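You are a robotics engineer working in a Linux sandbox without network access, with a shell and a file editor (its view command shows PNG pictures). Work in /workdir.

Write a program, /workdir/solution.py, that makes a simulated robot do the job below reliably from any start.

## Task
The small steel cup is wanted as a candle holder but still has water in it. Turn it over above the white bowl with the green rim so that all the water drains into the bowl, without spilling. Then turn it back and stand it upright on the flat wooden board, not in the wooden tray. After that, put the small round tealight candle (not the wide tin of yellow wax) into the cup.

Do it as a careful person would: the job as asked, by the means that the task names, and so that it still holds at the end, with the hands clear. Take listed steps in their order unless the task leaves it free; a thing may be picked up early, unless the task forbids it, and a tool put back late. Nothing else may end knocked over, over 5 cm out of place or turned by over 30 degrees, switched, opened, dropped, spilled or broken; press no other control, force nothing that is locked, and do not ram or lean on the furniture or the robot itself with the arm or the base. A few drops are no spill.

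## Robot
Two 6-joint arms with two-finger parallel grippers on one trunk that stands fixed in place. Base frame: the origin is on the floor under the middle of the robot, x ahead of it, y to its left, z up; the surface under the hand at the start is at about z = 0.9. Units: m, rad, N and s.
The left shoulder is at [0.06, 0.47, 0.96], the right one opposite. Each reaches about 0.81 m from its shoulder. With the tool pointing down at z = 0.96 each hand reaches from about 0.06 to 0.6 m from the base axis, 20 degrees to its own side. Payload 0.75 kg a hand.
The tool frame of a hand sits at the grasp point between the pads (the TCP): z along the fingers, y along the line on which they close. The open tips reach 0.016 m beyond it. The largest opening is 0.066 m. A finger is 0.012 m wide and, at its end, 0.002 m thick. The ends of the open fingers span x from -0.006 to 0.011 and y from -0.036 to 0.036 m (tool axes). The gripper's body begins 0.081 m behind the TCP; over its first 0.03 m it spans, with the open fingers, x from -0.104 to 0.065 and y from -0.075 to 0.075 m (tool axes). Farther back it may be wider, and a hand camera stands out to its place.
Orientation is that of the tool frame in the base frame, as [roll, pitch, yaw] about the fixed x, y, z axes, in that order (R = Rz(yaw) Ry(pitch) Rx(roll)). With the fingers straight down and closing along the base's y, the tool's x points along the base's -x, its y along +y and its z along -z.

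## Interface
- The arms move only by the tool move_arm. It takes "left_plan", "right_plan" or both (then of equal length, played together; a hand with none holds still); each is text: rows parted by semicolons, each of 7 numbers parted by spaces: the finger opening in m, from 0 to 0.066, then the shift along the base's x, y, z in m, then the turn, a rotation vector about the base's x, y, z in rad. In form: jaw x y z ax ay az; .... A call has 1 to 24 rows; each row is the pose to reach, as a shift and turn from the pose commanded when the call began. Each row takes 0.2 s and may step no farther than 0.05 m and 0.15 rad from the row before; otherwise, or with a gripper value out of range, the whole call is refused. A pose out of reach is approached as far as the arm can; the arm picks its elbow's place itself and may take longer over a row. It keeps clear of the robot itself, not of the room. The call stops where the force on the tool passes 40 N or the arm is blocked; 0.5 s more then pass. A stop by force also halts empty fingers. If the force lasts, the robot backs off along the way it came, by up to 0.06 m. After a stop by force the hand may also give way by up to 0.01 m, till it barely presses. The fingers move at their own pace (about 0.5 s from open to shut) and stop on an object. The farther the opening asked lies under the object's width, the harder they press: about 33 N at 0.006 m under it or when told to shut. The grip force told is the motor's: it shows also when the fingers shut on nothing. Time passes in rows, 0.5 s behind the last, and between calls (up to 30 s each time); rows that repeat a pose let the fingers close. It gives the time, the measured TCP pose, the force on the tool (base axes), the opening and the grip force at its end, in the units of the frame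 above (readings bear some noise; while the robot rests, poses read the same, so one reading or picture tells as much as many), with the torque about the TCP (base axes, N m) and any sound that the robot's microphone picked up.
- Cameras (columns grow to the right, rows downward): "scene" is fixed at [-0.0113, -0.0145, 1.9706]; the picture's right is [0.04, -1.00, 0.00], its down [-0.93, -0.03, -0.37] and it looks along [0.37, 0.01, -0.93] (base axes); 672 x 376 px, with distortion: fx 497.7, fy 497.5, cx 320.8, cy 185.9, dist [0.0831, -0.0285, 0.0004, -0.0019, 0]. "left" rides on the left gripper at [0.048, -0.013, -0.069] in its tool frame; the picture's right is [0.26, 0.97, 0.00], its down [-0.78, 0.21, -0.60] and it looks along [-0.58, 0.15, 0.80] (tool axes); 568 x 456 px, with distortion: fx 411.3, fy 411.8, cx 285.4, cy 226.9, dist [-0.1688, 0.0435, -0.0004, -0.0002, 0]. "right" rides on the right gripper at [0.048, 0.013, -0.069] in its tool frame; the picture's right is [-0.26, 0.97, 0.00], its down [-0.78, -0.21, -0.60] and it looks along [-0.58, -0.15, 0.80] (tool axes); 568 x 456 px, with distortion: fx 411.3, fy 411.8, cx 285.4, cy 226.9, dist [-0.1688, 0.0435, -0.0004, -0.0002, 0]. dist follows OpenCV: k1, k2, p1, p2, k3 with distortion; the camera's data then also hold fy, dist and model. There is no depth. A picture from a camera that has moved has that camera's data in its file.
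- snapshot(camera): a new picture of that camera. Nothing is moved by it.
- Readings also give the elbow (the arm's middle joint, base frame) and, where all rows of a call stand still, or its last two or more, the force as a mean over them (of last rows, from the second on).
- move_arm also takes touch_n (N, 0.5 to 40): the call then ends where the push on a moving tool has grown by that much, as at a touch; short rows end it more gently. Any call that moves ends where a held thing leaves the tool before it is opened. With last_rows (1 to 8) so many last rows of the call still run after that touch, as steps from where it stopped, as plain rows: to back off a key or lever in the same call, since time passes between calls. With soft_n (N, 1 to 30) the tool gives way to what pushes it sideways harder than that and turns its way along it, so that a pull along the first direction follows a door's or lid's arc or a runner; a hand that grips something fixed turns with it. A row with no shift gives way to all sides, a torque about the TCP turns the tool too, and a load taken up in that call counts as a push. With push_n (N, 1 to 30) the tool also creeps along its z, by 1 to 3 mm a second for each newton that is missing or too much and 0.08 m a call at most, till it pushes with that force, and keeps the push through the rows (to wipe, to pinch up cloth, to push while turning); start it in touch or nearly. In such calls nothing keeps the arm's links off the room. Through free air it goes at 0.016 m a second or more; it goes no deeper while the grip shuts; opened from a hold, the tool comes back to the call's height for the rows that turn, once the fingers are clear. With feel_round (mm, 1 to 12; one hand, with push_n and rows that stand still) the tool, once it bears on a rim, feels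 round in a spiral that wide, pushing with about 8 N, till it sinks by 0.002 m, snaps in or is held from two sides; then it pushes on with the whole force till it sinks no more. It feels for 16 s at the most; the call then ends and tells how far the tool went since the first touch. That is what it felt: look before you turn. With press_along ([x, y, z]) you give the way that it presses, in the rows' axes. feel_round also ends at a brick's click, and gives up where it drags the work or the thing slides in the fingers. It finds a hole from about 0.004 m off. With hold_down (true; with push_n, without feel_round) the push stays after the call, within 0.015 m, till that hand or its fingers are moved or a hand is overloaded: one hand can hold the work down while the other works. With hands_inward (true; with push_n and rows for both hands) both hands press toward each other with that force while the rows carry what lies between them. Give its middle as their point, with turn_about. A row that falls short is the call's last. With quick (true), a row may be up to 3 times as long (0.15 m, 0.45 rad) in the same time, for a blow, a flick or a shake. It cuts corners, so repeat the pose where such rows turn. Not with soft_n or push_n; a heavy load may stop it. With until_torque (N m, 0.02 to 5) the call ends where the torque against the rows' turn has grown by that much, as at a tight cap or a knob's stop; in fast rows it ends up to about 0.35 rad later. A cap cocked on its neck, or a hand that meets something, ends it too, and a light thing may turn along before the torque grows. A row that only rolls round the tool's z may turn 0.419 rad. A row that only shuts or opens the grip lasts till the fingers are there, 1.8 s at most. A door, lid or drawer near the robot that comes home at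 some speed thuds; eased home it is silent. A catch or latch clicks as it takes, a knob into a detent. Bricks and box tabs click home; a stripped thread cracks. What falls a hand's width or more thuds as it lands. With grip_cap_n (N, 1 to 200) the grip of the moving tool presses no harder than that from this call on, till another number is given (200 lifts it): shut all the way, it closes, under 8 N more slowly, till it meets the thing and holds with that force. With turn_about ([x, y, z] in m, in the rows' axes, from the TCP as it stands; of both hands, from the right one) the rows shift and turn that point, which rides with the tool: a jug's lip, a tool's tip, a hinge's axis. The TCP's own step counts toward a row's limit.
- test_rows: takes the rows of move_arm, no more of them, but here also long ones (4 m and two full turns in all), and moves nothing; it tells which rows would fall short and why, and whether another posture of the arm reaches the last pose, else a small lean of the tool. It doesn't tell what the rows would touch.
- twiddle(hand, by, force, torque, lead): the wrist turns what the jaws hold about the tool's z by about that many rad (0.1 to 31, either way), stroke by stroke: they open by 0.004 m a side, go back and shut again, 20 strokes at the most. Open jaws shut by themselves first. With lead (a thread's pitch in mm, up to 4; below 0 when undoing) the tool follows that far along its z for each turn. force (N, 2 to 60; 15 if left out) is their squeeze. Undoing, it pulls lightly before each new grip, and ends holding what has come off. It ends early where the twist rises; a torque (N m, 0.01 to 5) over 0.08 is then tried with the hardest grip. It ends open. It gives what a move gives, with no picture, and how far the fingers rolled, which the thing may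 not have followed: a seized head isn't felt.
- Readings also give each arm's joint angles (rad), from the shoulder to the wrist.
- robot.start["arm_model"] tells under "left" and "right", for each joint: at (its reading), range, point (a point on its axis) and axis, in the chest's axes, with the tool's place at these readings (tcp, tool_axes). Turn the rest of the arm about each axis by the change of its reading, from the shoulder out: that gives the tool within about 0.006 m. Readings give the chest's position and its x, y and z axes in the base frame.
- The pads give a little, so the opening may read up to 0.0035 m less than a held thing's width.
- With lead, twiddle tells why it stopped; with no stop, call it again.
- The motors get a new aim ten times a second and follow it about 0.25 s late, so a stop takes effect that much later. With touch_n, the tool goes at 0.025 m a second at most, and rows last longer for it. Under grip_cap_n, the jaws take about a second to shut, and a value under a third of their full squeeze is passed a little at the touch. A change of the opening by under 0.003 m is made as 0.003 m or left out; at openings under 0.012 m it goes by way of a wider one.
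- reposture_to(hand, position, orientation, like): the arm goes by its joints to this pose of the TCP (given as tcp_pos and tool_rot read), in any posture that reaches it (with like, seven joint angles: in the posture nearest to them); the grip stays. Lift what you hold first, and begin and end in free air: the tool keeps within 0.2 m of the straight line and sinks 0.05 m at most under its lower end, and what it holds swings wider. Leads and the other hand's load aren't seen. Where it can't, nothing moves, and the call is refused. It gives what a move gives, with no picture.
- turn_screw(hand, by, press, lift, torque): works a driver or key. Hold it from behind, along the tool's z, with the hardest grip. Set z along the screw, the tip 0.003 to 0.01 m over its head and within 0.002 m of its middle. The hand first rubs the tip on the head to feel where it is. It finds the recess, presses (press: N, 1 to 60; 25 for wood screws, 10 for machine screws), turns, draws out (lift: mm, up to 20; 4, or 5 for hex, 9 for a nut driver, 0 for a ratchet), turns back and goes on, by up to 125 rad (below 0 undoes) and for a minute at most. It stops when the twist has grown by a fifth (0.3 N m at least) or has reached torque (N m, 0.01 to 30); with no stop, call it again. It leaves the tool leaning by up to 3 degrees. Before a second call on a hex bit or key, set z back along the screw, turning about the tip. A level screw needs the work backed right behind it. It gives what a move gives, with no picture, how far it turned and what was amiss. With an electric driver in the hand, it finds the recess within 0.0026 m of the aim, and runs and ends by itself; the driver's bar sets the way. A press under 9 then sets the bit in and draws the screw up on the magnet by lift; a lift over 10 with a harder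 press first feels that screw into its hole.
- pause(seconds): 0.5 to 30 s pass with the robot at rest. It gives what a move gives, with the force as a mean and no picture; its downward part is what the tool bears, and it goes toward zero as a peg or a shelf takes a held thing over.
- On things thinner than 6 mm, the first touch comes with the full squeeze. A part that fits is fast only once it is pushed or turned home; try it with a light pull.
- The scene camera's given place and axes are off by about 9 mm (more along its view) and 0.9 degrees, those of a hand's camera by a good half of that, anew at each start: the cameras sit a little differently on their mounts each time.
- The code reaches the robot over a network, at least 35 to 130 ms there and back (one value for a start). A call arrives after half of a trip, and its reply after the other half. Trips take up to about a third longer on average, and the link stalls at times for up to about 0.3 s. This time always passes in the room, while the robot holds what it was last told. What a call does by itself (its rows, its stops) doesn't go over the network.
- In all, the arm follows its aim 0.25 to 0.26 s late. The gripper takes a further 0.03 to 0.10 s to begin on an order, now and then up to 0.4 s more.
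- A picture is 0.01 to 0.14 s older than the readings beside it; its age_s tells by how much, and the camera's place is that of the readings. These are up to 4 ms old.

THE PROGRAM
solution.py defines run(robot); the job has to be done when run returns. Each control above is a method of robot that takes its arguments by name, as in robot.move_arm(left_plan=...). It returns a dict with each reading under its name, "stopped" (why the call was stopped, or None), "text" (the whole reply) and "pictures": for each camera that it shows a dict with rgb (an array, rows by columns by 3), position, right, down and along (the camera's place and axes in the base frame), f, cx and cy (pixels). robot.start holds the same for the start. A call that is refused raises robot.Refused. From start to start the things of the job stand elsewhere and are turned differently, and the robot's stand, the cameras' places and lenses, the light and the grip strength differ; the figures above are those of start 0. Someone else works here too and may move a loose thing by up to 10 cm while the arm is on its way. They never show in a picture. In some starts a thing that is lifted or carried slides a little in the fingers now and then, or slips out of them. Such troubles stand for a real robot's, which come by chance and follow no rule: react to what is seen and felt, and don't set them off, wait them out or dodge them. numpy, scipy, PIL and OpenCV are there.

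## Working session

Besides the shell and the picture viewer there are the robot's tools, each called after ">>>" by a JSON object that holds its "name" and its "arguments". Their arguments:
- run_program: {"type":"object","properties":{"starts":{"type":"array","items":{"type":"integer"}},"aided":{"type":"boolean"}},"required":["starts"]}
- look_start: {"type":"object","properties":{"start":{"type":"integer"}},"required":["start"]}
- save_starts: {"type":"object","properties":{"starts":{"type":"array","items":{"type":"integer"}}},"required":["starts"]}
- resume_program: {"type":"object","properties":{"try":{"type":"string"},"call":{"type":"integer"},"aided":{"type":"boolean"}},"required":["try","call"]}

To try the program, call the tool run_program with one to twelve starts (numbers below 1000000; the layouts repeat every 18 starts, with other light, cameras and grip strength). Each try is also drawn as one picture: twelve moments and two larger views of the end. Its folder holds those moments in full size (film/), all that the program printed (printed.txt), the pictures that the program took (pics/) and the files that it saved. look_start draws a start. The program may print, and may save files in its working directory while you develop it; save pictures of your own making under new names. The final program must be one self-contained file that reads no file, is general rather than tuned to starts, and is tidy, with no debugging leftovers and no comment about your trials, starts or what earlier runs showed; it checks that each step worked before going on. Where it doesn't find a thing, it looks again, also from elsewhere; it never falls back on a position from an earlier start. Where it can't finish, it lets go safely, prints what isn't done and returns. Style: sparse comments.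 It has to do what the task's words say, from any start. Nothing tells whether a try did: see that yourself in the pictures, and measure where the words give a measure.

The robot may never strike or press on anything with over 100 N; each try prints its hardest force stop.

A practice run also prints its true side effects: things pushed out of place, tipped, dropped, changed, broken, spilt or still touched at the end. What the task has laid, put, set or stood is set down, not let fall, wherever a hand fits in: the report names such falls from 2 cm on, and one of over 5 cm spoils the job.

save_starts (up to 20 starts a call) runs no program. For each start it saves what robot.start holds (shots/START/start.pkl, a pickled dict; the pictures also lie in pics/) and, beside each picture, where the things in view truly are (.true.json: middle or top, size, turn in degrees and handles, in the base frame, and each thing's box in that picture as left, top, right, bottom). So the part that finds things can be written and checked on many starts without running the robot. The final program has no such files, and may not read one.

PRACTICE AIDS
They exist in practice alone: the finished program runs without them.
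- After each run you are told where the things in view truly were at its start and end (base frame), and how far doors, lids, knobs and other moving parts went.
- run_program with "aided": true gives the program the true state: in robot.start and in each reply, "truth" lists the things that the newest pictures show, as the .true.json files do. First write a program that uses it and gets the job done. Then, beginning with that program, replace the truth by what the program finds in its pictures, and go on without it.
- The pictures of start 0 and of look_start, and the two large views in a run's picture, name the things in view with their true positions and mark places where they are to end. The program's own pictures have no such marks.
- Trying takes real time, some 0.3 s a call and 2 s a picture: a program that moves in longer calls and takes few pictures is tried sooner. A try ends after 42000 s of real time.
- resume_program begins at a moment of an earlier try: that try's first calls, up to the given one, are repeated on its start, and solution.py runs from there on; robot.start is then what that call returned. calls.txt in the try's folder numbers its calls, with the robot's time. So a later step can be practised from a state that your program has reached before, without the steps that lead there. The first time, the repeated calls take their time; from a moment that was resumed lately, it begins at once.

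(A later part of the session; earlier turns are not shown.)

```bash
cd /workdir/dev; cat parts/c_find.py parts/d_fit.py parts/e_kin.py
```

```text
def round_candidates(view, thing, base):
    height = base + thing.height
    image, valid = view.plane(height)
    features = colour_features(image, 0.7)
    # The cup is darker than what lies around it, the other two are whiter.
    tone = features[..., 0] * -1 if thing is CUP else features[..., 0] - features[..., 1:].sum(-1) * 0.5
    by_col, by_row = gradients(tone)
    inner = cv2.erode(valid.astype(np.uint8), np.ones((3, 3), np.uint8)).astype(np.float32)
    radius = thing.radius / CELL
    scales = (0.92, 1.0, 1.08) if thing is not BOWL else (0.95, 0.975, 1.0, 1.025, 1.05)
    total = np.zeros((len(scales),) + tone.shape, np.float32)
    seen = np.zeros_like(total)
    directions = ring(32)[:, :2]
    for dr, dc in directions:
        drop = np.maximum(-(by_row * dr + by_col * dc) - np.abs(by_row * dc - by_col * dr), 0)
        edge = drop / (drop + 0.03) * inner
        for k, scale in enumerate(scales):
            total[k] += shifted(edge, dr * radius * scale, dc * radius * scale)
            seen[k] += shifted(inner, dr * radius * scale, dc * radius * scale)
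    score = (total / np.maximum(seen, 20)).max(0)
    found = []
    for row, col in peaks(score, int(radius), 12):
        def colour(*shares):
            pixels = np.concatenate([[col, row] + directions * radius * share for share in shares])
            good = sample(inner, pixels) > 0.5
            return np.median(sample(features, pixels)[good], 0) if good.any() else np.full(3, np.nan)
        middle = colour(0.2, 0.4, 0.6)
        border = colour(0.8)
        around = colour(1.4, 1.7, 2.0) if thing is not BOWL else colour(1.3, 1.5)
        found.append((float(score[row, col]), map_point(row, col, height), middle, border, around))
    return found


def find_board(view, slack=1):
    """Middle of the board's top and its turn, or None."""
    image, valid = view.plane(TABLE + BOARD_HEIGHT)
    features = colour_features(image, 0.7)
    by_col, by_row = gradients(features)
    inner = cv2.erode(valid.astype(np.uint8), np.ones((5, 5), np.uint8)).astype(np.float32)
    size = np.hypot(np.linalg.norm(by_col, axis=-1), np.linalg.norm(by_row, axis=-1))
    busy = np.clip(size / 0.04, 0, 1) ** 2 * inner
    half = (BOARD_SIZE / 2 / CELL).round().astype(int)
    side = int(np.hypot(*inner.shape)) // 2 * 2
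    best = []
    for yaw in np.radians(np.arange(0, 90, 2.0)):
        c, s = np.cos(yaw), np.sin(yaw)
        first, second = by_row * c + by_col * s, by_col * c - by_row * s
        layers = np.dstack([edge_strength(first, second, 0.02) * inner,
                            edge_strength(second, first, 0.02) * inner, busy, inner]).astype(np.float32)
        to_map = np.array([[c, s, 0], [-s, c, 0]])
        to_map[:, 2] = np.array(inner.shape[::-1]) / 2 - to_map[:, :2] @ [side / 2, side / 2]
        turned = cv2.warpAffine(layers, to_map, (side, side), flags=cv2.INTER_LINEAR | cv2.WARP_INVERSE_MAP)
        across_rows, across_cols, clutter, known = cv2.split(turned)
        across_rows = cv2.dilate(across_rows, np.ones((2 * slack + 1, 1), np.uint8))
        across_cols = cv2.dilate(across_cols, np.ones((1, 2 * slack + 1), np.uint8))
        for (rows, cols), extra in ((half, 0), (half[::-1], np.pi / 2)):
            wide, tall = (2 * cols - 5, 1), (1, 2 * rows - 5)
            ends = (cv2.blur(across_rows, wide) + 0.02) / (cv2.blur(known, wide) + 0.1)
            flanks = (cv2.blur(across_cols, tall) + 0.02) / (cv2.blur(known, tall) + 0.1)
            sides = np.stack([np.roll(ends, rows, 0), np.roll(ends, -rows, 0),
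                              np.roll(flanks, cols, 1), np.roll(flanks, -cols, 1)])
            face = (2 * cols - 9 - 2 * slack, 2 * rows - 9 - 2 * slack)
            shown = cv2.blur(known, face)
            score = 0.6 * sides.mean(0) + 0.4 * sides.min(0) - cv2.blur(clutter, face) / (shown + 1e-3)
            score[shown < 0.55] = -1
            row, col = np.unravel_index(score.argmax(), score.shape)
            x, y = to_map @ [col, row, 1]
            best.append((float(score[row, col]), map_point(y, x, TABLE + BOARD_HEIGHT), yaw + extra))
    return sorted(best, key=lambda b: -b[0])


def finger_outline(opening):
    """Points along both fingertips' outlines in the tool frame, with the edges' directions."""
    steps = np.linspace(0, 1, 10)[None, :, None]
    points = (FINGER_EDGES[:, :1] * (1 - steps) + FINGER_EDGES[:, 1:] * steps).reshape(-1, 3) + [0, opening / 2, 0]
    along = np.repeat(FINGER_EDGES[:, 1] - FINGER_EDGES[:, 0], 10, 0)
    mirror = np.array([1, -1, 1])
    return np.r_[points * mirror, points], np.r_[along * mirror, -along]


def fit_mount(view, opening):
    """How far the camera sits from its given place, from the fingertips; the view is in tool axes."""
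    bright = cv2.GaussianBlur(view.rgb.max(2).astype(np.float32), (0, 0), 0.8)
    points, along = finger_outline(opening)
    tangent = view.project(points + 0.01 * along) - view.project(points)
    normal = unit(np.c_[tangent[:, 1], -tangent[:, 0]])
    steps = np.arange(-0.017, 0.0171, 0.001)
    offsets = np.stack(np.meshgrid(steps, steps, steps[::2] * 1.2), -1).reshape(-1, 3) @ view.axes.T
    pixels = view.project(points[None] - offsets[:, None])
    tone = np.log(bright + 25)
    contrast = np.clip(sample(tone, pixels + 4 * normal) - sample(tone, pixels - 4 * normal), 0, 0.8)
    offset = offsets[contrast.mean(1).argmax()]
    for reach in (6, 3):
        across = np.arange(-reach, reach + 0.01, 0.25)
        pixels = view.project(points - offset)
        profile = sample(bright, pixels[:, None] + across[None, :, None] * normal[:, None])
        weight = np.gradient(profile, axis=1).clip(0) ** 3 + 1e-9
        edge = pixels + ((weight * across).sum(1) / weight.sum(1))[:, None] * normal
        fit = least_squares(lambda o: ((view.project(points - o) - edge) * normal).sum(1), offset,
                            loss="cauchy", f_scale=0.7, x_scale=0.001)
        offset = fit.x
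    return offset, float(np.mean(np.abs(fit.fun) < 1.2))


Sighting = namedtuple("Sighting", "top axis support shown")


def outline_model(thing, eye):
    """Edge points and their directions about the middle of a thing's top, for an eye in the same frame."""
    around = ring(56)
    tangents = np.cross(UP, around)
    taper = (thing.radius - thing.foot) / thing.height
    facing = (eye - thing.radius * around) @ -UP * taper + ((eye - thing.radius * around) * around).sum(1)
    walled = facing > 0
    radii = np.full(len(around), thing.radius)
    if thing is CUP:
        grazing = abs(eye[2]) < 0.75 * np.linalg.norm(eye)
        radii[walled | grazing] = CUP_MOUTH
    points, directions = [around * radii[:, None]], [tangents]
    if thing is TEALIGHT:
        points.append(around[walled] * thing.foot - UP * thing.height)
        directions.append(tangents[walled])
    reach = np.hypot(*eye[:2])
    share = (thing.radius + taper * eye[2]) / max(reach, 1e-6)
    if thing is not BOWL and abs(share) < 0.7:
        depths = np.arange(0.004, thing.height - 0.003, 0.0035)[:, None]
        for angle in np.arctan2(eye[1], eye[0]) + np.arccos(share) * np.array([-1, 1]):
            out = np.array([np.cos(angle), np.sin(angle), 0])
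            points.append(out * (thing.radius - WALL_INSET[thing.name] - taper * depths) - UP * depths)
            directions.append(np.tile(-out * taper - UP, (len(depths), 1)))
    return np.concatenate(points), np.concatenate(directions)


def fit_round(view, thing, guess, search, axis=UP, lean=0.06, height=0.015):
    """Fit a round thing to a hand picture. The guess of its top's middle may be off by `search` sideways
    and about `height` along its axis, that of the axis by about `lean`."""
    by_col, by_row = gradients(colour_features(view.rgb, 1.3))
    inner = cv2.erode(view.free, np.ones((7, 7), np.uint8), borderValue=0).astype(np.float32)
    sight = unit(guess - view.position)
    distance = np.linalg.norm(guess - view.position)
    level = unit(np.cross(axis, sight) + 1e-6 * view.axes[:, 0])
    upright = np.c_[level, np.cross(axis, level), axis]

    def frame_of(state):
        return Rotation.from_rotvec(upright[:, :2] @ state[3:]).as_matrix() @ upright

    def model_of(state):
        return outline_model(thing, (view.position - state[:3]) @ frame_of(state))

    def drawn(state, model):
        frame = frame_of(state)
        points = state[:3] + model[0] @ frame.T
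        pixels = view.project(points)
        tangent = unit(view.project(points + 0.001 * model[1] @ frame.T) - pixels)
        return pixels, np.c_[tangent[:, 1], -tangent[:, 0]]

    step = 3
    reach = int(search / distance * view.focal[0] / step) + 1
    border = reach + 150
    layers = []
    for angle in np.arange(12) * np.pi / 12:
        c, s = np.cos(angle), np.sin(angle)
        edge = edge_strength(by_col * c + by_row * s, by_row * c - by_col * s, 0.012).astype(np.float32) * inner
        edge = cv2.blur(cv2.dilate(edge + 0.25 * (1 - inner), np.ones((3, 3), np.uint8)), (3, 3))
        layers.append(np.pad(edge[::step, ::step], border, constant_values=0.25))
    steep = abs(sight @ axis)
    sizes = min((height + search * (1 - steep ** 2)) / distance, 0.24)
    trials = []
    for scale in np.linspace(1 - sizes, 1 + sizes, 2 * int(sizes / 0.03) + 3):
        for tilt in np.linspace(-1.5 * lean, 1.5 * lean, 1 + 2 * int(lean * (1 - steep) / 0.015)) * (steep < 0.75):
            state = np.r_[view.position + sight * distance * scale, tilt, 0]
            pixels, normals = drawn(state, model_of(state))
            kinds = np.round(np.arctan2(normals[:, 1], normals[:, 0]) / (np.pi / 12)).astype(int) % 12
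            cells = np.round(pixels / step).astype(int) + border - reach
            cells = np.clip(cells, 0, np.array(layers[0].shape[::-1]) - 2 * reach - 1)
            score = sum(layers[k][r:r + 2 * reach + 1, c:c + 2 * reach + 1] for k, (c, r) in zip(kinds, cells))
            row, col = np.unravel_index(score.argmax(), score.shape)
            moved = view.ray(view.project(state[:3]) + step * np.array([col - reach, row - reach]))
            state[:3] = view.position + moved * distance * scale
            trials.append((score[row, col] / len(kinds), state))
    trials.sort(key=lambda trial: -trial[0])

    results = []
    for _, state in trials[:4]:
        for span in (10, 7, 5, 3):
            model = model_of(state)
            across = np.arange(-span, span + 0.01, 0.5)
            pixels, normals = drawn(state, model)
            probes = pixels[:, None] + across[None, :, None] * normals[:, None]
            gc, gr = sample(by_col, probes), sample(by_row, probes)
            nc, nr = normals[:, 0, None, None], normals[:, 1, None, None]
            size = np.linalg.norm(gc * nc + gr * nr, axis=-1) - np.linalg.norm(gr * nc - gc * nr, axis=-1)
            size = size.clip(0).astype(float) * sample(inner, probes) * np.exp(-0.5 * (across / span) ** 2)
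            weight = size ** 4 + 1e-20
            edge = pixels + ((weight * across).sum(1) / weight.sum(1))[:, None] * normals
            trust = size.max(1) / (size.max(1) + 0.008)

            def misfit(s):
                off = ((drawn(s, model)[0] - edge) * normals).sum(1) * trust
                soft = off / (1 + off ** 2) ** 0.25
                return np.r_[soft, 2.5 * s[3:] / lean, 2.5 * (s[:3] - guess) @ axis / height]
            state = least_squares(misfit, state, x_scale=[0.001] * 3 + [0.02] * 2, max_nfev=6).x
        pixels = drawn(state, model)[0]
        shown = sample(inner, pixels) > 0.5
        near = np.abs(((pixels - edge) * normals).sum(1)) < 2
        support = float(np.sum(trust * near * shown) / max(shown.sum(), 20))
        results.append(Sighting(state[:3], frame_of(state)[:, 2], support, float(shown.mean())))
    return max(results, key=lambda result: result.support * min(result.shown + 0.4, 1))


# ---------------------------------------------------------------- the arm's geometry

def tool_axes(heading, pitch, roll=0.0):
    """The tool pointing along a heading, pitched down from level and rolled about its own z."""
    return turn(UP, heading) @ turn([0, 1, 0], np.pi / 2 + pitch) @ turn(UP, roll)


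def wrapped(angle):
    return (angle + np.pi) % (2 * np.pi) - np.pi


class Linkage:
    """Elbow-up kinematics. Joints: heading, upper arm's rise, elbow's bend, forearm roll, wrist bend, hand roll."""

    def __init__(self, model, chest):
        points = np.array(model["point"])
        self.shoulder = points[1] + np.round(chest, 2)
        self.upper = np.linalg.norm(points[3] - points[1])
        self.fore = np.linalg.norm(points[5] - points[3])
        self.hand = np.linalg.norm(np.array(model["tcp"]) - points[5])

    def heading(self, point):
        return np.arctan2(point[1] - self.shoulder[1], point[0] - self.shoulder[0])

    def joints(self, position, axes):
        wrist = position - self.hand * axes[:, 2] - self.shoulder
        span = np.clip(np.linalg.norm(wrist), 0.05, self.upper + self.fore - 1e-6)
        heading = np.arctan2(wrist[1], wrist[0])
        bend = np.arccos((span ** 2 - self.upper ** 2 - self.fore ** 2) / (2 * self.upper * self.fore))
        rise = np.arctan2(wrist[2], np.hypot(*wrist[:2]))
        rise += np.arctan2(self.fore * np.sin(bend), self.upper + self.fore * np.cos(bend))
        m = tool_axes(heading, bend - rise).T @ axes
        return np.array([heading, rise, bend, np.arctan2(m[1, 2], m[0, 2]),
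                         np.arccos(np.clip(m[2, 2], -1, 1)), np.arctan2(m[2, 1], -m[2, 0])])

    def links(self, joints):
        """Elbow, wrist, TCP and the tool's axes."""
        heading, rise, bend, twist, flex, roll = joints
        forearm = tool_axes(heading, bend - rise)
        elbow = self.shoulder + self.upper * tool_axes(heading, -rise)[:, 2]
        wrist = elbow + self.fore * forearm[:, 2]
        axes = forearm @ turn(UP, twist) @ turn([0, 1, 0], flex) @ turn(UP, roll)
        return elbow, wrist, wrist + self.hand * axes[:, 2], axes
```

```bash
cd /workdir/dev; cat t_scene.py t_fit.py logmont.py mont.py; cat ../solution.py; ls ../runs; cat ../shots/0/pics/000_scene.true.json | head -c 3500
```

```text
import sol as S,pickle,json,numpy as np,time,glob
np.set_printoptions(precision=2,suppress=True,linewidth=200)
N={'steel cup':S.CUP,'soup bowl':S.BOWL,'tealight':S.TEALIGHT}
st={k:([],[]) for k in N}
for s in sorted(int(f.split('/')[-1]) for f in glob.glob('/workdir/shots/*')):
    d=pickle.load(open(f'/workdir/shots/{s}/start.pkl','rb'));T={t['name']:t for t in json.load(open(f'/workdir/shots/{s}/pics/000_scene.true.json'))['things']}
    v=S.View(d['pictures']['scene']);line=f'{s}:'
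    for n,th in N.items():
        if n not in T: continue
        for sc,p,m,b,a in S.round_candidates(v,th,0.9):
            st[n][int(S.apart(p,T[n]['centre'])>0.035)].append(np.r_[s,sc,p[:2],m-a,b-a,a])
    t0=time.time();B=S.find_board(v);t0=time.time()-t0
    if 'dry cheese board' in T:
        t=T['dry cheese board'];oth=[b[0] for b in B if S.apart(b[1],B[0][1])>0.03]
        print(s,'board',round(B[0][0],2),round(max(oth),2),((B[0][1]-t['centre'])[:2]*1000).round(),round((np.degrees(B[0][2])-t['yaw']+90)%180-90),round(t0,1),end=' | ' if s%3!=2 else '\n')
pickle.dump(st,open('/tmp/st.pkl','wb'))
for n,(pos,neg) in st.items():
    pos=np.array(pos);neg=np.array(neg);pos=np.array([max(pos[pos[:,0]==s],key=lambda r:r[1]) for s in set(pos[:,0])])
    print('\n',n,len(pos));print(np.percentile(pos,[0,10,50,90,100],axis=0));print(neg[np.argsort(-neg[:,1])[:8]])
import sol as S,pickle,json,numpy as np,time,glob,cv2
from scipy.spatial.transform import Rotation as Rot
np.set_printoptions(precision=1,suppress=True,linewidth=200)
def hand(e,off=None):
    s=e['side'];R=Rot.from_euler('xyz',e['read'][s+'_tool_rot']).as_matrix();t=np.array(e['read'][s+'_tcp_pos'])
    v=S.View(e['pic'])
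    if off is None:
        v.position=R.T@(v.position-t);v.axes=R.T@v.axes;return v
    v.position=v.position+R@off;return v,R,t
if __name__=='__main__':
  ims=[]
  for f in sorted(glob.glob('/workdir/runs/003_*/log.pkl')):
    L=pickle.load(open(f,'rb'));off={e['side']:S.fit_mount(hand(e),0.066)[0] for e in L if e['tag']=='home'}
    T={t['name']:np.array(t['centre']) for e in L for t in e['truth'] if 'centre' in t}
    print(f.split('/')[3]);row=[]
    for e in L:
        if e['tag'][:3] in('cup','tea') and e['tag'] not in('tea_low2','tea_high38'):
            v,R,t=hand(e,off[e['side']]);cup=e['tag'][:3]=='cup'
            g=T['steel cup']+[0,0,0.025] if cup else T['tealight']+[0,0,0.005];r=0.0297 if cup else 0.0187
            t0=time.time();c=S.fit_circle(v,g,r,0.025)
            az=np.arctan2(*(g-[0.06,0.47 if e['side']=='left' else -0.47,0])[1::-1]);A=S.turn(S.UP,az)
            print('  ',e['tag'].ljust(11),e['side'][0],(c.centre-g)@A*1000,np.degrees(c.normal@A)[:2],round(c.support,2),round(c.shown,2),end='\n' if e['tag'] in('cup90_low','cup55_c','tea_low') else '|')
            im=v.rgb[:,:,::-1].copy();F=Rot.align_vectors([c.normal],[S.UP])[0].as_matrix()
            U=v.project(c.centre+r*S.ring(40)@F.T)
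            for u in U: cv2.circle(im,(int(round(u[0])),int(round(u[1]))),1,(0,255,0),-1)
            m=U.mean(0);h=max(np.ptp(U[:,0])/2+12,30);row.append(cv2.resize(cv2.getRectSubPix(im,(int(2*h),int(2*h)),tuple(map(float,m))),(200,200),interpolation=cv2.INTER_AREA))
    ims.append(np.hstack(row))
  cv2.imwrite('/tmp/m0.png',np.vstack(ims[:6]));print(time.time()-t0)
import sys,cv2,numpy as np,pickle
out=sys.argv[1]; sc=float(sys.argv[2]); tags=sys.argv[3].split(','); runs=sys.argv[4:]
rows=[]
for r in runs:
    L=pickle.load(open(r+'/log.pkl','rb')); row=[]
    for t in tags:
        e=[x for x in L if x['tag']==t]
        im=e[0]['pic']['rgb'][:,:,::-1].copy() if e else np.zeros((456,568,3),np.uint8)
        im=cv2.resize(im,(int(568*sc),int(456*sc)),interpolation=cv2.INTER_AREA)
        cv2.putText(im,r.split('start')[-1]+' '+t,(4,im.shape[0]-6),0,0.45,(0,255,255),1); row.append(im)
    rows.append(np.hstack(row))
cv2.imwrite(out,np.vstack(rows))
import sys,cv2,numpy as np,os
out=sys.argv[1]; cols=int(sys.argv[2]); sc=float(sys.argv[3]); fs=sys.argv[4:]
ims=[]
for f in fs:
    im=cv2.imread(f); im=cv2.resize(im,None,fx=sc,fy=sc,interpolation=cv2.INTER_AREA if sc<1 else cv2.INTER_CUBIC)
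    cv2.putText(im,os.path.basename(f)[:-4],(4,14),0,0.45,(0,255,255),1); ims.append(im)
H=max(i.shape[0] for i in ims);W=max(i.shape[1] for i in ims)
ims=[cv2.copyMakeBorder(i,0,H-i.shape[0],0,W-i.shape[1],0) for i in ims]
while len(ims)%cols: ims.append(np.zeros_like(ims[0]))
cv2.imwrite(out,np.vstack([np.hstack(ims[i:i+cols]) for i in range(0,len(ims),cols)]))
"""Empty the steel cup into the bowl, stand it on the board and put the tealight into it."""
from collections import namedtuple

import cv2
import numpy as np
from scipy import ndimage
from scipy.optimize import least_squares
from scipy.spatial.transform import Rotation

UP = np.array([0.0, 0.0, 1.0])
TABLE = 0.9
BOARD_SIZE = np.array([0.24, 0.16])
BOARD_HEIGHT = 0.02

Round = namedtuple("Round", "name radius height")
CUP = Round("cup", 0.030, 0.050)
BOWL = Round("bowl", 0.061, 0.055)
TEALIGHT = Round("tealight", 0.0187, 0.015)

OPEN = 0.066
# Outline of a fingertip in the tool frame; y counts from the finger's inner face.
FINGER_EDGES = np.array([[[11.97, 8.06, 1.0], [9.01, 2.1, 15.3]],
                         [[8.5, -0.1, 16.0], [0.5, -0.1, 16.0]],
                         [[-1.26, -0.07, 14.6], [-6.12, 1.29, 1.0]]]) / 1000


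class Trouble(Exception):
    """A step that could not be done."""


def turn(axis, angle):
    return Rotation.from_rotvec(np.asarray(axis, float) * angle).as_matrix()


def rotvec(matrix):
    return Rotation.from_matrix(matrix).as_rotvec()


def unit(vector):
    return vector / (np.linalg.norm(vector, axis=-1, keepdims=True) + 1e-12)


def ring(count):
    angles = np.arange(count) * 2 * np.pi / count
    return np.stack([np.cos(angles), np.sin(angles), np.zeros(count)], -1)


def apart(a, b):
    return float(np.hypot(a[0] - b[0], a[1] - b[1]))


# ---------------------------------------------------------------- pictures

CELL = 0.002
MAP_X = np.arange(0.10, 0.80, CELL)
MAP_Y = np.arange(-0.66, 0.66, CELL)


def sample(image, pixels):
    pixels = np.asarray(pixels, np.float32)
    flat = pixels.reshape(-1, pixels.shape[-2], 2)
    values = cv2.remap(image, flat, None, cv2.INTER_LINEAR, borderMode=cv2.BORDER_REPLICATE)
    return values.reshape(pixels.shape[:-1] + image.shape[2:])


def shifted(image, rows, cols):
    """The image as seen from (rows, cols) further on, zero outside."""
    matrix = np.float32([[1, 0, -cols], [0, 1, -rows]])
    return cv2.warpAffine(image, matrix, image.shape[1::-1])


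def colour_features(rgb, blur):
    """Log brightness, redness and yellowness."""
    r, g, b = np.log(cv2.GaussianBlur(rgb.astype(np.float32), (0, 0), blur) + 20).transpose(2, 0, 1)
    return np.dstack([(r + g + b) / 3, 1.5 * (r - g), 1.5 * (g - b)])


def gradients(image):
    """Change per pixel along columns and along rows."""
    return cv2.Sobel(image, cv2.CV_32F, 1, 0) / 8, cv2.Sobel(image, cv2.CV_32F, 0, 1) / 8


def edge_strength(across, along, half):
    """From 0 to 1: how clear an edge is, given the colour change across it and along it."""
    size = np.maximum(np.linalg.norm(across, axis=-1) - np.linalg.norm(along, axis=-1), 0)
    return size / (size + half)


class View:
    """A picture with the place of its camera and a mask of what the robot leaves in sight."""

    def __init__(self, picture):
        self.rgb = np.asarray(picture["rgb"])
        self.position = np.array(picture["position"], float)
        axes = np.array([picture["right"], picture["down"], picture["along"]], float).T
        self.axes = Rotation.from_matrix(axes).as_matrix()
        self.focal = np.array([picture["f"], picture.get("fy", picture["f"])], float)
        self.middle = np.array([picture["cx"], picture["cy"]], float)
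        self.dist = np.array(picture.get("dist", np.zeros(5)), float)
        self.free = np.ones(self.rgb.shape[:2], np.uint8)

    def project(self, points):
        local = (points - self.position) @ self.axes
        depth = np.maximum(local[..., 2], 1e-3)
        x, y = local[..., 0] / depth, local[..., 1] / depth
        k1, k2, p1, p2, k3 = self.dist
        r2 = np.minimum(x * x + y * y, 1.5)
        radial = 1 + r2 * (k1 + r2 * (k2 + r2 * k3))
        bent = np.stack([x * radial + 2 * p1 * x * y + p2 * (r2 + 2 * x * x),
                         y * radial + p1 * (r2 + 2 * y * y) + 2 * p2 * x * y], -1)
        return np.clip(bent * self.focal + self.middle, -9000, 9000)

    def ray(self, pixel):
        matrix = np.array([[self.focal[0], 0, self.middle[0]], [0, self.focal[1], self.middle[1]], [0, 0, 1]])
        x, y = cv2.undistortPoints(np.array([[pixel]], float), matrix, self.dist)[0, 0]
        return unit(self.axes @ [x, y, 1])

    def sees(self, pixels):
        pixels = np.asarray(pixels, np.float32)
        flat = pixels.reshape(-1, pixels.shape[-2], 2)
        return cv2.remap(self.free, flat, None, cv2.INTER_NEAREST).reshape(pixels.shape[:-1]) > 0

    def hide(self, points):
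        hull = cv2.convexHull(self.project(points).round().astype(np.int32))
        cv2.fillConvexPoly(self.free, hull, 0)

    def plane(self, height):
        """The picture laid onto a level plane (rows along x, columns along y) and where it is valid."""
        x, y = np.meshgrid(MAP_X, MAP_Y, indexing="ij")
        pixels = self.project(np.dstack([x, y, np.full_like(x, height)])).astype(np.float32)
        image = cv2.remap(self.rgb, pixels, None, cv2.INTER_CUBIC, borderMode=cv2.BORDER_REPLICATE)
        return image, self.sees(pixels)


def map_point(row, col, height):
    return np.array([MAP_X[0] + row * CELL, MAP_Y[0] + col * CELL, height])


def peaks(score, spacing, count):
    rows, cols = np.nonzero((score == ndimage.maximum_filter(score, spacing)) & (score > 0))
    order = np.argsort(-score[rows, cols])[:count]
    return list(zip(rows[order], cols[order]))


def round_candidates(view, thing, base):
    height = base + thing.height
    image, valid = view.plane(height)
    features = colour_features(image, 0.7)
    # The cup is darker than what lies around it, the other two are whiter.
    tone = features[..., 0] * -1 if thing is CUP else features[..., 0] - features[..., 1:].sum(-1) * 0.5
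    by_col, by_row = gradients(tone)
    inner = cv2.erode(valid.astype(np.uint8), np.ones((3, 3), np.uint8)).astype(np.float32)
    radius = thing.radius / CELL
    scales = (0.92, 1.0, 1.08) if thing is not BOWL else (0.95, 0.975, 1.0, 1.025, 1.05)
    total = np.zeros((len(scales),) + tone.shape, np.float32)
    seen = np.zeros_like(total)
    directions = ring(32)[:, :2]
    for dr, dc in directions:
        drop = np.maximum(-(by_row * dr + by_col * dc) - np.abs(by_row * dc - by_col * dr), 0)
        edge = drop / (drop + 0.03) * inner
        for k, scale in enumerate(scales):
            total[k] += shifted(edge, dr * radius * scale, dc * radius * scale)
            seen[k] += shifted(inner, dr * radius * scale, dc * radius * scale)
    score = (total / np.maximum(seen, 20)).max(0)
    found = []
    for row, col in peaks(score, int(radius), 12):
        def colour(*shares):
            pixels = np.concatenate([[col, row] + directions * radius * share for share in shares])
            good = sample(inner, pixels) > 0.5
            return np.median(sample(features, pixels)[good], 0) if good.any() else np.full(3, np.nan)
        middle = colour(0.2, 0.4, 0.6)
        border = colour(0.8)
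        around = colour(1.4, 1.7, 2.0) if thing is not BOWL else colour(1.3, 1.5)
        found.append((float(score[row, col]), map_point(row, col, height), middle, border, around))
    return found


def find_board(view, slack=1):
    """Middle of the board's top and its turn, or None."""
    image, valid = view.plane(TABLE + BOARD_HEIGHT)
    features = colour_features(image, 0.7)
    by_col, by_row = gradients(features)
    inner = cv2.erode(valid.astype(np.uint8), np.ones((5, 5), np.uint8)).astype(np.float32)
    size = np.hypot(np.linalg.norm(by_col, axis=-1), np.linalg.norm(by_row, axis=-1))
    busy = np.clip(size / 0.04, 0, 1) ** 2 * inner
    half = (BOARD_SIZE / 2 / CELL).round().astype(int)
    side = int(np.hypot(*inner.shape)) // 2 * 2
    best = []
    for yaw in np.radians(np.arange(0, 90, 2.0)):
        c, s = np.cos(yaw), np.sin(yaw)
        first, second = by_row * c + by_col * s, by_col * c - by_row * s
        layers = np.dstack([edge_strength(first, second, 0.02) * inner,
                            edge_strength(second, first, 0.02) * inner, busy, inner]).astype(np.float32)
        to_map = np.array([[c, s, 0], [-s, c, 0]])
        to_map[:, 2] = np.array(inner.shape[::-1]) / 2 - to_map[:, :2] @ [side / 2, side / 2]
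        turned = cv2.warpAffine(layers, to_map, (side, side), flags=cv2.INTER_LINEAR | cv2.WARP_INVERSE_MAP)
        across_rows, across_cols, clutter, known = cv2.split(turned)
        across_rows = cv2.dilate(across_rows, np.ones((2 * slack + 1, 1), np.uint8))
        across_cols = cv2.dilate(across_cols, np.ones((1, 2 * slack + 1), np.uint8))
        for (rows, cols), extra in ((half, 0), (half[::-1], np.pi / 2)):
            wide, tall = (2 * cols - 5, 1), (1, 2 * rows - 5)
            ends = (cv2.blur(across_rows, wide) + 0.02) / (cv2.blur(known, wide) + 0.1)
            flanks = (cv2.blur(across_cols, tall) + 0.02) / (cv2.blur(known, tall) + 0.1)
            sides = np.stack([np.roll(ends, rows, 0), np.roll(ends, -rows, 0),
                              np.roll(flanks, cols, 1), np.roll(flanks, -cols, 1)])
            face = (2 * cols - 9 - 2 * slack, 2 * rows - 9 - 2 * slack)
            shown = cv2.blur(known, face)
            score = 0.6 * sides.mean(0) + 0.4 * sides.min(0) - cv2.blur(clutter, face) / (shown + 1e-3)
            score[shown < 0.55] = -1
            row, col = np.unravel_index(score.argmax(), score.shape)
            x, y = to_map @ [col, row, 1]
            best.append((float(score[row, col]), map_point(y, x, TABLE + BOARD_HEIGHT), yaw + extra))
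    return sorted(best, key=lambda b: -b[0])


def finger_outline(opening):
    """Points along both fingertips' outlines in the tool frame, with the edges' directions."""
    steps = np.linspace(0, 1, 10)[None, :, None]
    points = (FINGER_EDGES[:, :1] * (1 - steps) + FINGER_EDGES[:, 1:] * steps).reshape(-1, 3) + [0, opening / 2, 0]
    along = np.repeat(FINGER_EDGES[:, 1] - FINGER_EDGES[:, 0], 10, 0)
    mirror = np.array([1, -1, 1])
    return np.r_[points * mirror, points], np.r_[along * mirror, -along]


def fit_mount(view, opening):
    """How far the camera sits from its given place, from the fingertips; the view is in tool axes."""
    bright = cv2.GaussianBlur(view.rgb.max(2).astype(np.float32), (0, 0), 0.8)
    points, along = finger_outline(opening)
    tangent = view.project(points + 0.01 * along) - view.project(points)
    normal = unit(np.c_[tangent[:, 1], -tangent[:, 0]])
    steps = np.arange(-0.017, 0.0171, 0.001)
    offsets = np.stack(np.meshgrid(steps, steps, steps[::2] * 1.2), -1).reshape(-1, 3) @ view.axes.T
    pixels = view.project(points[None] - offsets[:, None])
    tone = np.log(bright + 25)
    contrast = np.clip(sample(tone, pixels + 4 * normal) - sample(tone, pixels - 4 * normal), 0, 0.8)
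    offset = offsets[contrast.mean(1).argmax()]
    for reach in (6, 3):
        across = np.arange(-reach, reach + 0.01, 0.25)
        pixels = view.project(points - offset)
        profile = sample(bright, pixels[:, None] + across[None, :, None] * normal[:, None])
        weight = np.gradient(profile, axis=1).clip(0) ** 3 + 1e-9
        edge = pixels + ((weight * across).sum(1) / weight.sum(1))[:, None] * normal
        fit = least_squares(lambda o: ((view.project(points - o) - edge) * normal).sum(1), offset,
                            loss="cauchy", f_scale=0.7, x_scale=0.001)
        offset = fit.x
    return offset, float(np.mean(np.abs(fit.fun) < 1.2))


Circle = namedtuple("Circle", "centre normal support shown")


def fit_circle(view, guess, radius, search, normal=UP, sizes=0.12, lean=0.14):
    """The circle of this radius near the guess, in space, from one hand picture."""
    features = colour_features(view.rgb, 1.3)
    by_col, by_row = gradients(features)
    inner = cv2.erode(view.free, np.ones((7, 7), np.uint8), borderValue=0).astype(np.float32)
    sight = unit(guess - view.position)
    distance = np.linalg.norm(guess - view.position)
    level = unit(np.cross(normal, sight) + 1e-6 * view.axes[:, 0])
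    flat = np.c_[level, np.cross(normal, level), normal]
    count = 64

    def outline(centre, tilt):
        frame = Rotation.from_rotvec(flat[:, :2] @ tilt).as_matrix() @ flat
        pixels = view.project(centre + radius * ring(count) @ frame.T)
        tangent = unit(np.roll(pixels, -1, 0) - np.roll(pixels, 1, 0))
        return pixels, np.c_[tangent[:, 1], -tangent[:, 0]], frame[:, 2]

    step = 3
    reach = int(search / distance * view.focal[0] / step) + 1
    border = reach + 150
    layers = []
    for angle in np.arange(12) * np.pi / 12:
        c, s = np.cos(angle), np.sin(angle)
        edge = edge_strength(by_col * c + by_row * s, by_row * c - by_col * s, 0.012).astype(np.float32) * inner
        edge = cv2.blur(cv2.dilate(edge + 0.2 * (1 - inner), np.ones((3, 3), np.uint8)), (3, 3))
        layers.append(np.pad(edge[::step, ::step], border, constant_values=0.2))
    slant = np.sqrt(max(1 - (sight @ normal) ** 2, 0))
    trials = []
    for scale in np.arange(1 - sizes, 1 + sizes + 1e-6, 0.03):
        for tilt in np.linspace(-lean, lean, 3 if slant < 0.7 else 7):
            centre = view.position + sight * distance * scale
            pixels, normals, _ = outline(centre, np.array([tilt, 0]))
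            kinds = np.round(np.arctan2(normals[:, 1], normals[:, 0]) / (np.pi / 12)).astype(int) % 12
            cells = np.round(pixels / step).astype(int) + border - reach
            cells = np.clip(cells, 0, np.array(layers[0].shape[::-1]) - 2 * reach - 1)
            score = sum(layers[k][r:r + 2 * reach + 1, c:c + 2 * reach + 1] for k, (c, r) in zip(kinds, cells))
            row, col = np.unravel_index(score.argmax(), score.shape)
            moved = view.ray(view.project(centre) + step * np.array([col - reach, row - reach]))
            trials.append((score[row, col], view.position + moved * distance * scale, np.array([tilt, 0])))
    trials.sort(key=lambda trial: -trial[0])

    results = []
    for _, centre, tilt in trials[:4]:
        state = np.r_[centre, tilt]
        for span in (9, 6, 4, 3):
            across = np.arange(-span, span + 0.01, 0.5)
            pixels, normals, _ = outline(state[:3], state[3:])
            probes = pixels[:, None] + across[None, :, None] * normals[:, None]
            gc, gr = sample(by_col, probes), sample(by_row, probes)
            nc, nr = normals[:, 0, None, None], normals[:, 1, None, None]
            size = np.maximum(np.linalg.norm(gc * nc + gr * nr, axis=-1) - np.linalg.norm(gr * nc - gc * nr, axis=-1), 0)
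            size *= sample(inner, probes) * np.exp(-0.5 * (across / span) ** 2)
            weight = size ** 4 + 1e-20
            edge = pixels + ((weight * across).sum(1) / weight.sum(1))[:, None] * normals
            trust = size.max(1) / (size.max(1) + 0.008)

            def misfit(s):
                off = ((outline(s[:3], s[3:])[0] - edge) * normals).sum(1)
                return np.r_[off * trust, s[3:] / (0.25 * lean)]
            state = least_squares(misfit, state, loss="soft_l1", x_scale=[0.001] * 3 + [0.02] * 2, max_nfev=8).x
        pixels, normals, axis = outline(state[:3], state[3:])
        shown = sample(inner, pixels) > 0.5
        near = np.abs(((pixels - edge) * normals).sum(1)) < 2
        support = float(np.sum(trust * near * shown) / max(shown.sum(), count / 4))
        results.append(Circle(state[:3], axis, support, float(shown.mean())))
    return max(results, key=lambda circle: circle.support * min(circle.shown + 0.3, 1))


# ---------------------------------------------------------------- the arm's geometry

def tool_axes(heading, pitch, roll=0.0):
    """The tool pointing along a heading, pitched down from level and rolled about its own z."""
    return turn(UP, heading) @ turn([0, 1, 0], np.pi / 2 + pitch) @ turn(UP, roll)


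def wrapped(angle):
    return (angle + np.pi) % (2 * np.pi) - np.pi


class Linkage:
    """Elbow-up kinematics. Joints: heading, upper arm's rise, elbow's bend, forearm roll, wrist bend, hand roll."""

    def __init__(self, model, chest):
        points = np.array(model["point"])
        self.shoulder = points[1] + np.round(chest, 2)
        self.upper = np.linalg.norm(points[3] - points[1])
        self.fore = np.linalg.norm(points[5] - points[3])
        self.hand = np.linalg.norm(np.array(model["tcp"]) - points[5])

    def heading(self, point):
        return np.arctan2(point[1] - self.shoulder[1], point[0] - self.shoulder[0])

    def joints(self, position, axes):
        wrist = position - self.hand * axes[:, 2] - self.shoulder
        span = np.clip(np.linalg.norm(wrist), 0.05, self.upper + self.fore - 1e-6)
        heading = np.arctan2(wrist[1], wrist[0])
        bend = np.arccos((span ** 2 - self.upper ** 2 - self.fore ** 2) / (2 * self.upper * self.fore))
        rise = np.arctan2(wrist[2], np.hypot(*wrist[:2]))
        rise += np.arctan2(self.fore * np.sin(bend), self.upper + self.fore * np.cos(bend))
        m = tool_axes(heading, bend - rise).T @ axes
        return np.array([heading, rise, bend, np.arctan2(m[1, 2], m[0, 2]),
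                         np.arccos(np.clip(m[2, 2], -1, 1)), np.arctan2(m[2, 1], -m[2, 0])])

    def links(self, joints):
        """Elbow, wrist, TCP and the tool's axes."""
        heading, rise, bend, twist, flex, roll = joints
        forearm = tool_axes(heading, bend - rise)
        elbow = self.shoulder + self.upper * tool_axes(heading, -rise)[:, 2]
        wrist = elbow + self.fore * forearm[:, 2]
        axes = forearm @ turn(UP, twist) @ turn([0, 1, 0], flex) @ turn(UP, roll)
        return elbow, wrist, wrist + self.hand * axes[:, 2], axes


import pickle
def run(robot):
    LOG=[];rng=np.random.default_rng(int(abs(robot.start['pictures']['scene']['position'][0])*1e4))
    for side in('left','right'):
        K=Linkage(robot.start['arm_model'][side],robot.start['chest position'])
        o=robot.start;p=np.array(o[side+'_tcp_pos']);R=Rotation.from_euler('xyz',o[side+'_tool_rot']).as_matrix()
        sg=-1 if side=='left' else 1
        for d,z,pitch in([(0.4,1.06,55),(0.68,1.06,55),(0.5,1.04,90)] if side=='left' else [(0.45,1.05,90),(0.53,1.01,90)]):
            h=sg*np.radians(58);P=K.shoulder+d*np.array([np.cos(h),np.sin(h),0]);P[2]=z;A=tool_axes(h,np.radians(pitch))
            for k in range(11):
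                amp=[0,1,1,0.3,0.3,0.3,0.1,0.1,1,0.2,0.2][k]
                if k==0:p2,R2=P,A
                elif amp==1:p2=P+rng.uniform(-0.015,0.015,3);R2=Rotation.from_rotvec(rng.uniform(-.05,.05,3)).as_matrix()@A
                else:p2=p+amp*rng.uniform(-0.015,0.015,3);R2=Rotation.from_rotvec(amp*rng.uniform(-.05,.05,3)).as_matrix()@R
                q0,q1=K.joints(p,R),K.joints(p2,R2);n=int(max(np.linalg.norm(p2-p)/0.03,np.abs(q1-q0).max()/0.09))+1
                rows=[]
                for i in range(n):
                    _,_,pp,RR=K.links(q0+(q1-q0)*(i+1)/n);rows.append(np.r_[0.066,pp-p,rotvec(RR@R.T)])
                o=robot.move_arm(**{side+'_plan':'; '.join(' '.join('%.5f'%v for v in r) for r in rows)})
                p,R=p2,R2
                m=K.joints(np.array(o[side+'_tcp_pos']),Rotation.from_euler('xyz',o[side+'_tool_rot']).as_matrix())
                m2=None
                if k in(1,4):
                    o2=robot.pause(seconds=1);m2=K.joints(np.array(o2[side+'_tcp_pos']),Rotation.from_euler('xyz',o2[side+'_tool_rot']).as_matrix())
                LOG.append((side,d,k,q1,m,m2,o[side+'_joint angles'],o[side+'_wrist_force'],o['text']))
        q0=K.joints(p,R);q1=K.joints(K.shoulder+[0.24,0,0.2],tool_axes(0,np.pi/2));rows=[]
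        for i in range(22):
            _,_,pp,RR=K.links(q0+(q1-q0)*(i+1)/22);rows.append(np.r_[0.066,pp-p,rotvec(RR@R.T)])
        robot.move_arm(**{side+'_plan':'; '.join(' '.join('%.5f'%v for v in r) for r in rows)})
    pickle.dump(LOG,open('log.pkl','wb'))
002_start0
003_start1
003_start10
003_start13
003_start14
003_start15
003_start3
003_start7
003_start9
005_start0
005_start4
{"time_s": 0.0, "things": [{"name": "steel cup", "centre": [0.375, 0.148, 0.925], "size": [0.06, 0.06, 0.05], "yaw": 165.0, "tilt": 0, "foot_top_z": [0.9, 0.95], "box": [240, 182, 268, 212]}, {"name": "soup bowl", "centre": [0.467, 0.028, 0.928], "size": [0.13, 0.124, 0.056], "yaw": -8.0, "tilt": 0, "foot_top_z": [0.9, 0.956], "box": [281, 132, 340, 184]}, {"name": "dry cheese board", "centre": [0.452, -0.213, 0.91], "size": [0.24, 0.16, 0.02], "yaw": 6.0, "tilt": 0, "foot_top_z": [0.9, 0.92], "box": [375, 125, 458, 227]}, {"name": "tealight", "centre": [0.322, -0.05, 0.91], "size": [0.038, 0.038, 0.02], "yaw": -126.0, "tilt": 0, "foot_top_z": [0.9, 0.92], "box": [335, 216, 352, 235]}, {"name": "felt waxing pad", "centre": [0.41, 0.374, 0.925], "size": [0.06, 0.06, 0.05], "yaw": 97.0, "tilt": 0, "foot_top_z": [0.9, 0.95], "box": [145, 169, 173, 197]}, {"name": "market tray", "centre": [0.45, -0.496, 0.93], "size": [0.36, 0.24, 0.06], "yaw": 90.0, "tilt": 0, "foot_top_z": [0.9, 0.96], "box": [456, 120, 645, 233]}, {"name": "comfrey packet", "centre": [0.53, 0.57, 0.909], "size": [0.06, 0.09, 0.018], "yaw": 86.0, "tilt": 0, "foot_top_z": [0.9, 0.918], "box": [64, 116, 100, 154]}]}
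```

View /workdir/start0/pics/000_scene.png

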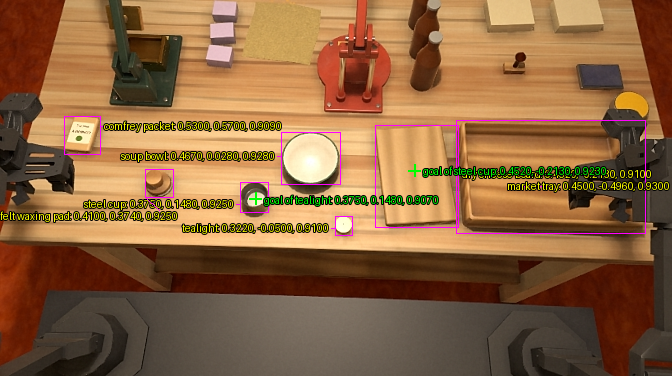

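```bash
cd /workdir/dev; cat rect.py geo.py; python3 - <<'E'
import json,glob,numpy as np
for s in range(18):
    T={t['name']:t for t in json.load(open(f'/workdir/shots/{s}/pics/000_scene.true.json'))['things']}
    print(s,' | '.join(f"{n.split()[-1]} {t['centre'][0]:.2f},{t['centre'][1]:.2f}"+(f" h{t['foot_top_z'][1]-0.9:.2f}" if n not in('steel cup','soup bowl','tealight','dry cheese board','market tray') else '')+(f" y{t['yaw']:.0f}" if 'board' in n else '') for n,t in T.items() if 'centre' in t))
E
```

```text
from fing2 import *
def rect(p,z=0.9,res=0.002):
    X,Y=np.meshgrid(np.arange(0.8,0.14,-res),np.arange(0.6,-0.6,-res),indexing='ij')
    Q=(np.stack([X,Y,0*X+z],-1)-p['position'])@axes(p);U=pr(p,Q).astype(np.float32)
    return cv2.remap(p['rgb'],U[...,0],U[...,1],cv2.INTER_CUBIC)
if __name__=='__main__':
    ims=[]
    for s in [18,19,20,21,22,24,26,28,31,32,34,35]:
        d=pickle.load(open(f'/workdir/shots/{s}/start.pkl','rb'));im=rect(d['pictures']['scene'])[:,:,::-1].copy();cv2.putText(im,str(s),(4,20),0,0.6,(255,255,255),2);ims.append(im)
    cv2.imwrite('/tmp/m0.png',np.vstack([np.hstack(ims[3*i:3*i+3]) for i in range(4)]))
import numpy as np,cv2,pickle,json
from scipy.spatial.transform import Rotation as Rot
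from scipy.optimize import least_squares
def KD(p): return np.array([[p['f'],0,p['cx']],[0,p.get('fy',p['f']),p['cy']],[0,0,1.]]),np.array(p['dist'],float)
def axes(p):
    M=np.array([p['right'],p['down'],p['along']]).T
    u,_,v=np.linalg.svd(M); return u@v
def proj(p,X,R=None,t=None):
    R=axes(p) if R is None else R; t=np.array(p['position']) if t is None else t
    K,D=KD(p); Xc=(np.atleast_2d(X)-t)@R
    return cv2.projectPoints(Xc,np.zeros(3),np.zeros(3),K,D)[0][:,0]
def rays(p,uv):
    K,D=KD(p); n=cv2.undistortPointsIter(np.array(uv,float).reshape(-1,1,2),K,D,None,None,(3,50,1e-9))[:,0]
    return np.c_[n,np.ones(len(n))]
def circ(c,r,n=72):
    a=np.linspace(0,2*np.pi,n,endpoint=False); return np.array(c)+r*np.c_[np.cos(a),np.sin(a),0*a]
0 cup 0.38,0.15 | bowl 0.47,0.03 | board 0.45,-0.21 y6 | tealight 0.32,-0.05 | pad 0.41,0.37 h0.05 | tray 0.45,-0.50 | packet 0.53,0.57 h0.02
1 cup 0.39,0.18 | bowl 0.55,0.20 | board 0.43,-0.17 y-178 | tealight 0.34,-0.02 | tray 0.45,-0.50 | pad 0.41,0.37 h0.05 | bottle 0.66,-0.29 h0.18Traceback (most recent call last):
  File "<stdin>", line 4, in <module>
  File "<stdin>", line 4, in <genexpr>
KeyError: 'foot_top_z'
```

```bash
cd /workdir/dev; python3 - <<'E'
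import json,glob,numpy as np
for s in range(38):
    T={t['name']:t for t in json.load(open(f'/workdir/shots/{s}/pics/000_scene.true.json'))['things']}
    if s in(2,): print([t for t in T.values() if 'foot_top_z' not in t])
    if s<18 or s in (18,19,20,36,37): print(s,' | '.join(f"{n.split()[-1]} {t['centre'][0]:.2f},{t['centre'][1]:.2f}"+(f" h{t['size'][2]:.2f}" if n not in('steel cup','soup bowl','tealight','dry cheese board','market tray') else '')+(f" y{t['yaw']:.0f}" if 'board' in n else '') for n,t in T.items() if 'centre' in t and 'size' in t))
E
python3 rect.py
```

```text
0 cup 0.38,0.15 | bowl 0.47,0.03 | board 0.45,-0.21 y6 | tealight 0.32,-0.05 | pad 0.41,0.37 h0.05 | tray 0.45,-0.50 | packet 0.53,0.57 h0.02
1 cup 0.39,0.18 | bowl 0.55,0.20 | board 0.43,-0.17 y-178 | tealight 0.34,-0.02 | tray 0.45,-0.50 | pad 0.41,0.37 h0.05 | bottle 0.66,-0.29 h0.18
[{'name': 'bottle capper lever', 'centre': [0.703, -0.32, 1.244], 'handles': [[0.772, -0.32, 1.332]], 'moves': 'turns', 'axis': [0.0, 1.0, 0.0], 'pivot': [0.605, -0.32, 1.133], 'now': -0.0, 'shut_open': [0.0, 53.0], 'box': [42, 319, 99, 385]}]
2 cup 0.46,0.11 | bowl 0.50,-0.09 | board 0.36,-0.32 y159 | tealight 0.28,-0.15 | packet 0.48,0.32 h0.02 | pad 0.36,0.22 h0.05
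3 cup 0.47,0.26 | bowl 0.46,0.11 | board 0.42,-0.17 y-71 | tealight 0.28,0.03 | tray 0.37,-0.50 | pad 0.33,0.37 h0.05 | tin 0.56,-0.73 h0.02 y-90 | bottle 0.66,-0.29 h0.18
4 cup 0.28,0.15 | bowl 0.53,0.07 | board 0.34,-0.26 y-167 | tealight 0.51,-0.10 | tray 0.40,-0.58 | pad 0.36,0.29 h0.05 | packet 0.48,0.52 h0.02 | bottle 0.66,-0.29 h0.18
5 cup 0.39,0.26 | bowl 0.51,0.09 | board 0.35,-0.11 y1 | tealight 0.26,0.06 | tray 0.34,-0.55 | pad 0.30,0.32 h0.05 | bottle 0.66,-0.34 h0.18 | packet 0.48,0.47 h0.02
6 cup 0.39,0.22 | bowl 0.49,-0.06 | board 0.41,-0.25 y177 | tealight 0.37,-0.01 | tray 0.45,-0.53 | pad 0.41,0.34 h0.05
7 cup 0.32,0.20 | bowl 0.43,0.06 | board 0.39,-0.19 y-77 | tealight 0.29,0.09 | tray 0.40,-0.52 | pad 0.36,0.35 h0.05
8 cup 0.37,0.07 | bowl 0.53,0.03 | board 0.35,-0.30 y-176 | tealight 0.37,-0.14 | packet 0.48,0.42 h0.02 | pad 0.36,0.24 h0.05
9 cup 0.31,0.18 | bowl 0.47,0.14 | board 0.35,-0.12 y151 | tealight 0.32,0.10 | tray 0.35,-0.45 | pad 0.31,0.42 h0.05 | tin 0.54,-0.68 h0.02 y-90 | packet 0.48,0.57 h0.02 | pad 0.63,-0.63 h0.01
10 cup 0.30,0.20 | bowl 0.52,0.10 | board 0.39,-0.16 y2 | tealight 0.39,0.04 | tray 0.34,-0.50 | pad 0.30,0.37 h0.05 | tin 0.53,-0.73 h0.02 y-90
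11 cup 0.36,0.15 | bowl 0.49,0.18 | board 0.35,-0.12 y87 | tealight 0.31,0.05 | tray 0.40,-0.45 | pad 0.36,0.42 h0.05 | tin 0.59,-0.68 h0.02 y-90 | bottle 0.66,-0.29 h0.18
12 cup 0.24,0.23 | bowl 0.54,0.16 | board 0.33,-0.18 y-27 | tealight 0.40,0.11 | tray 0.37,-0.50 | pad 0.33,0.37 h0.05 | packet 0.48,0.52 h0.02 | tin 0.56,-0.73 h0.02 y-90 | bottle 0.66,-0.29 h0.18
13 cup 0.34,0.23 | bowl 0.57,0.17 | board 0.40,-0.21 y164 | tealight 0.30,-0.05 | tray 0.40,-0.53 | pad 0.36,0.34 h0.05
14 cup 0.56,0.33 | bowl 0.55,0.12 | board 0.40,-0.11 y-150 | tealight 0.29,0.11 | tray 0.44,-0.45 | pad 0.40,0.42 h0.05 | packet 0.48,0.57 h0.02
15 cup 0.37,0.18 | bowl 0.58,0.07 | board 0.40,-0.19 y-26 | tealight 0.40,-0.01 | tray 0.43,-0.55 | pad 0.39,0.32 h0.05 | bottle 0.66,-0.34 h0.18
16 cup 0.41,0.02 | bowl 0.54,0.11 | board 0.40,-0.23 y82 | tealight 0.24,-0.10 | packet 0.48,0.47 h0.02 | pad 0.36,0.29 h0.05
17 cup 0.51,0.27 | bowl 0.47,0.10 | board 0.39,-0.25 y4 | tealight 0.32,-0.10 | tray 0.45,-0.53 | pad 0.41,0.34 h0.05
18 cup 0.38,0.15 | bowl 0.47,0.03 | board 0.45,-0.21 y6 | tealight 0.32,-0.05 | pad 0.41,0.37 h0.05 | tray 0.45,-0.50 | packet 0.53,0.57 h0.02
19 cup 0.39,0.18 | bowl 0.55,0.20 | board 0.43,-0.17 y-178 | tealight 0.34,-0.02 | tray 0.45,-0.50 | pad 0.41,0.37 h0.05 | bottle 0.66,-0.29 h0.18
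20 cup 0.46,0.11 | bowl 0.50,-0.09 | board 0.36,-0.32 y159 | tealight 0.28,-0.15 | packet 0.48,0.32 h0.02 | pad 0.36,0.22 h0.05
36 cup 0.38,0.15 | bowl 0.47,0.03 | board 0.45,-0.21 y6 | tealight 0.32,-0.05 | tray 0.45,-0.50 | pad 0.41,0.37 h0.05
37 cup 0.39,0.18 | bowl 0.55,0.20 | board 0.43,-0.17 y-178 | tealight 0.34,-0.02 | tray 0.45,-0.50 | pad 0.41,0.37 h0.05 | bottle 0.66,-0.29 h0.18
```

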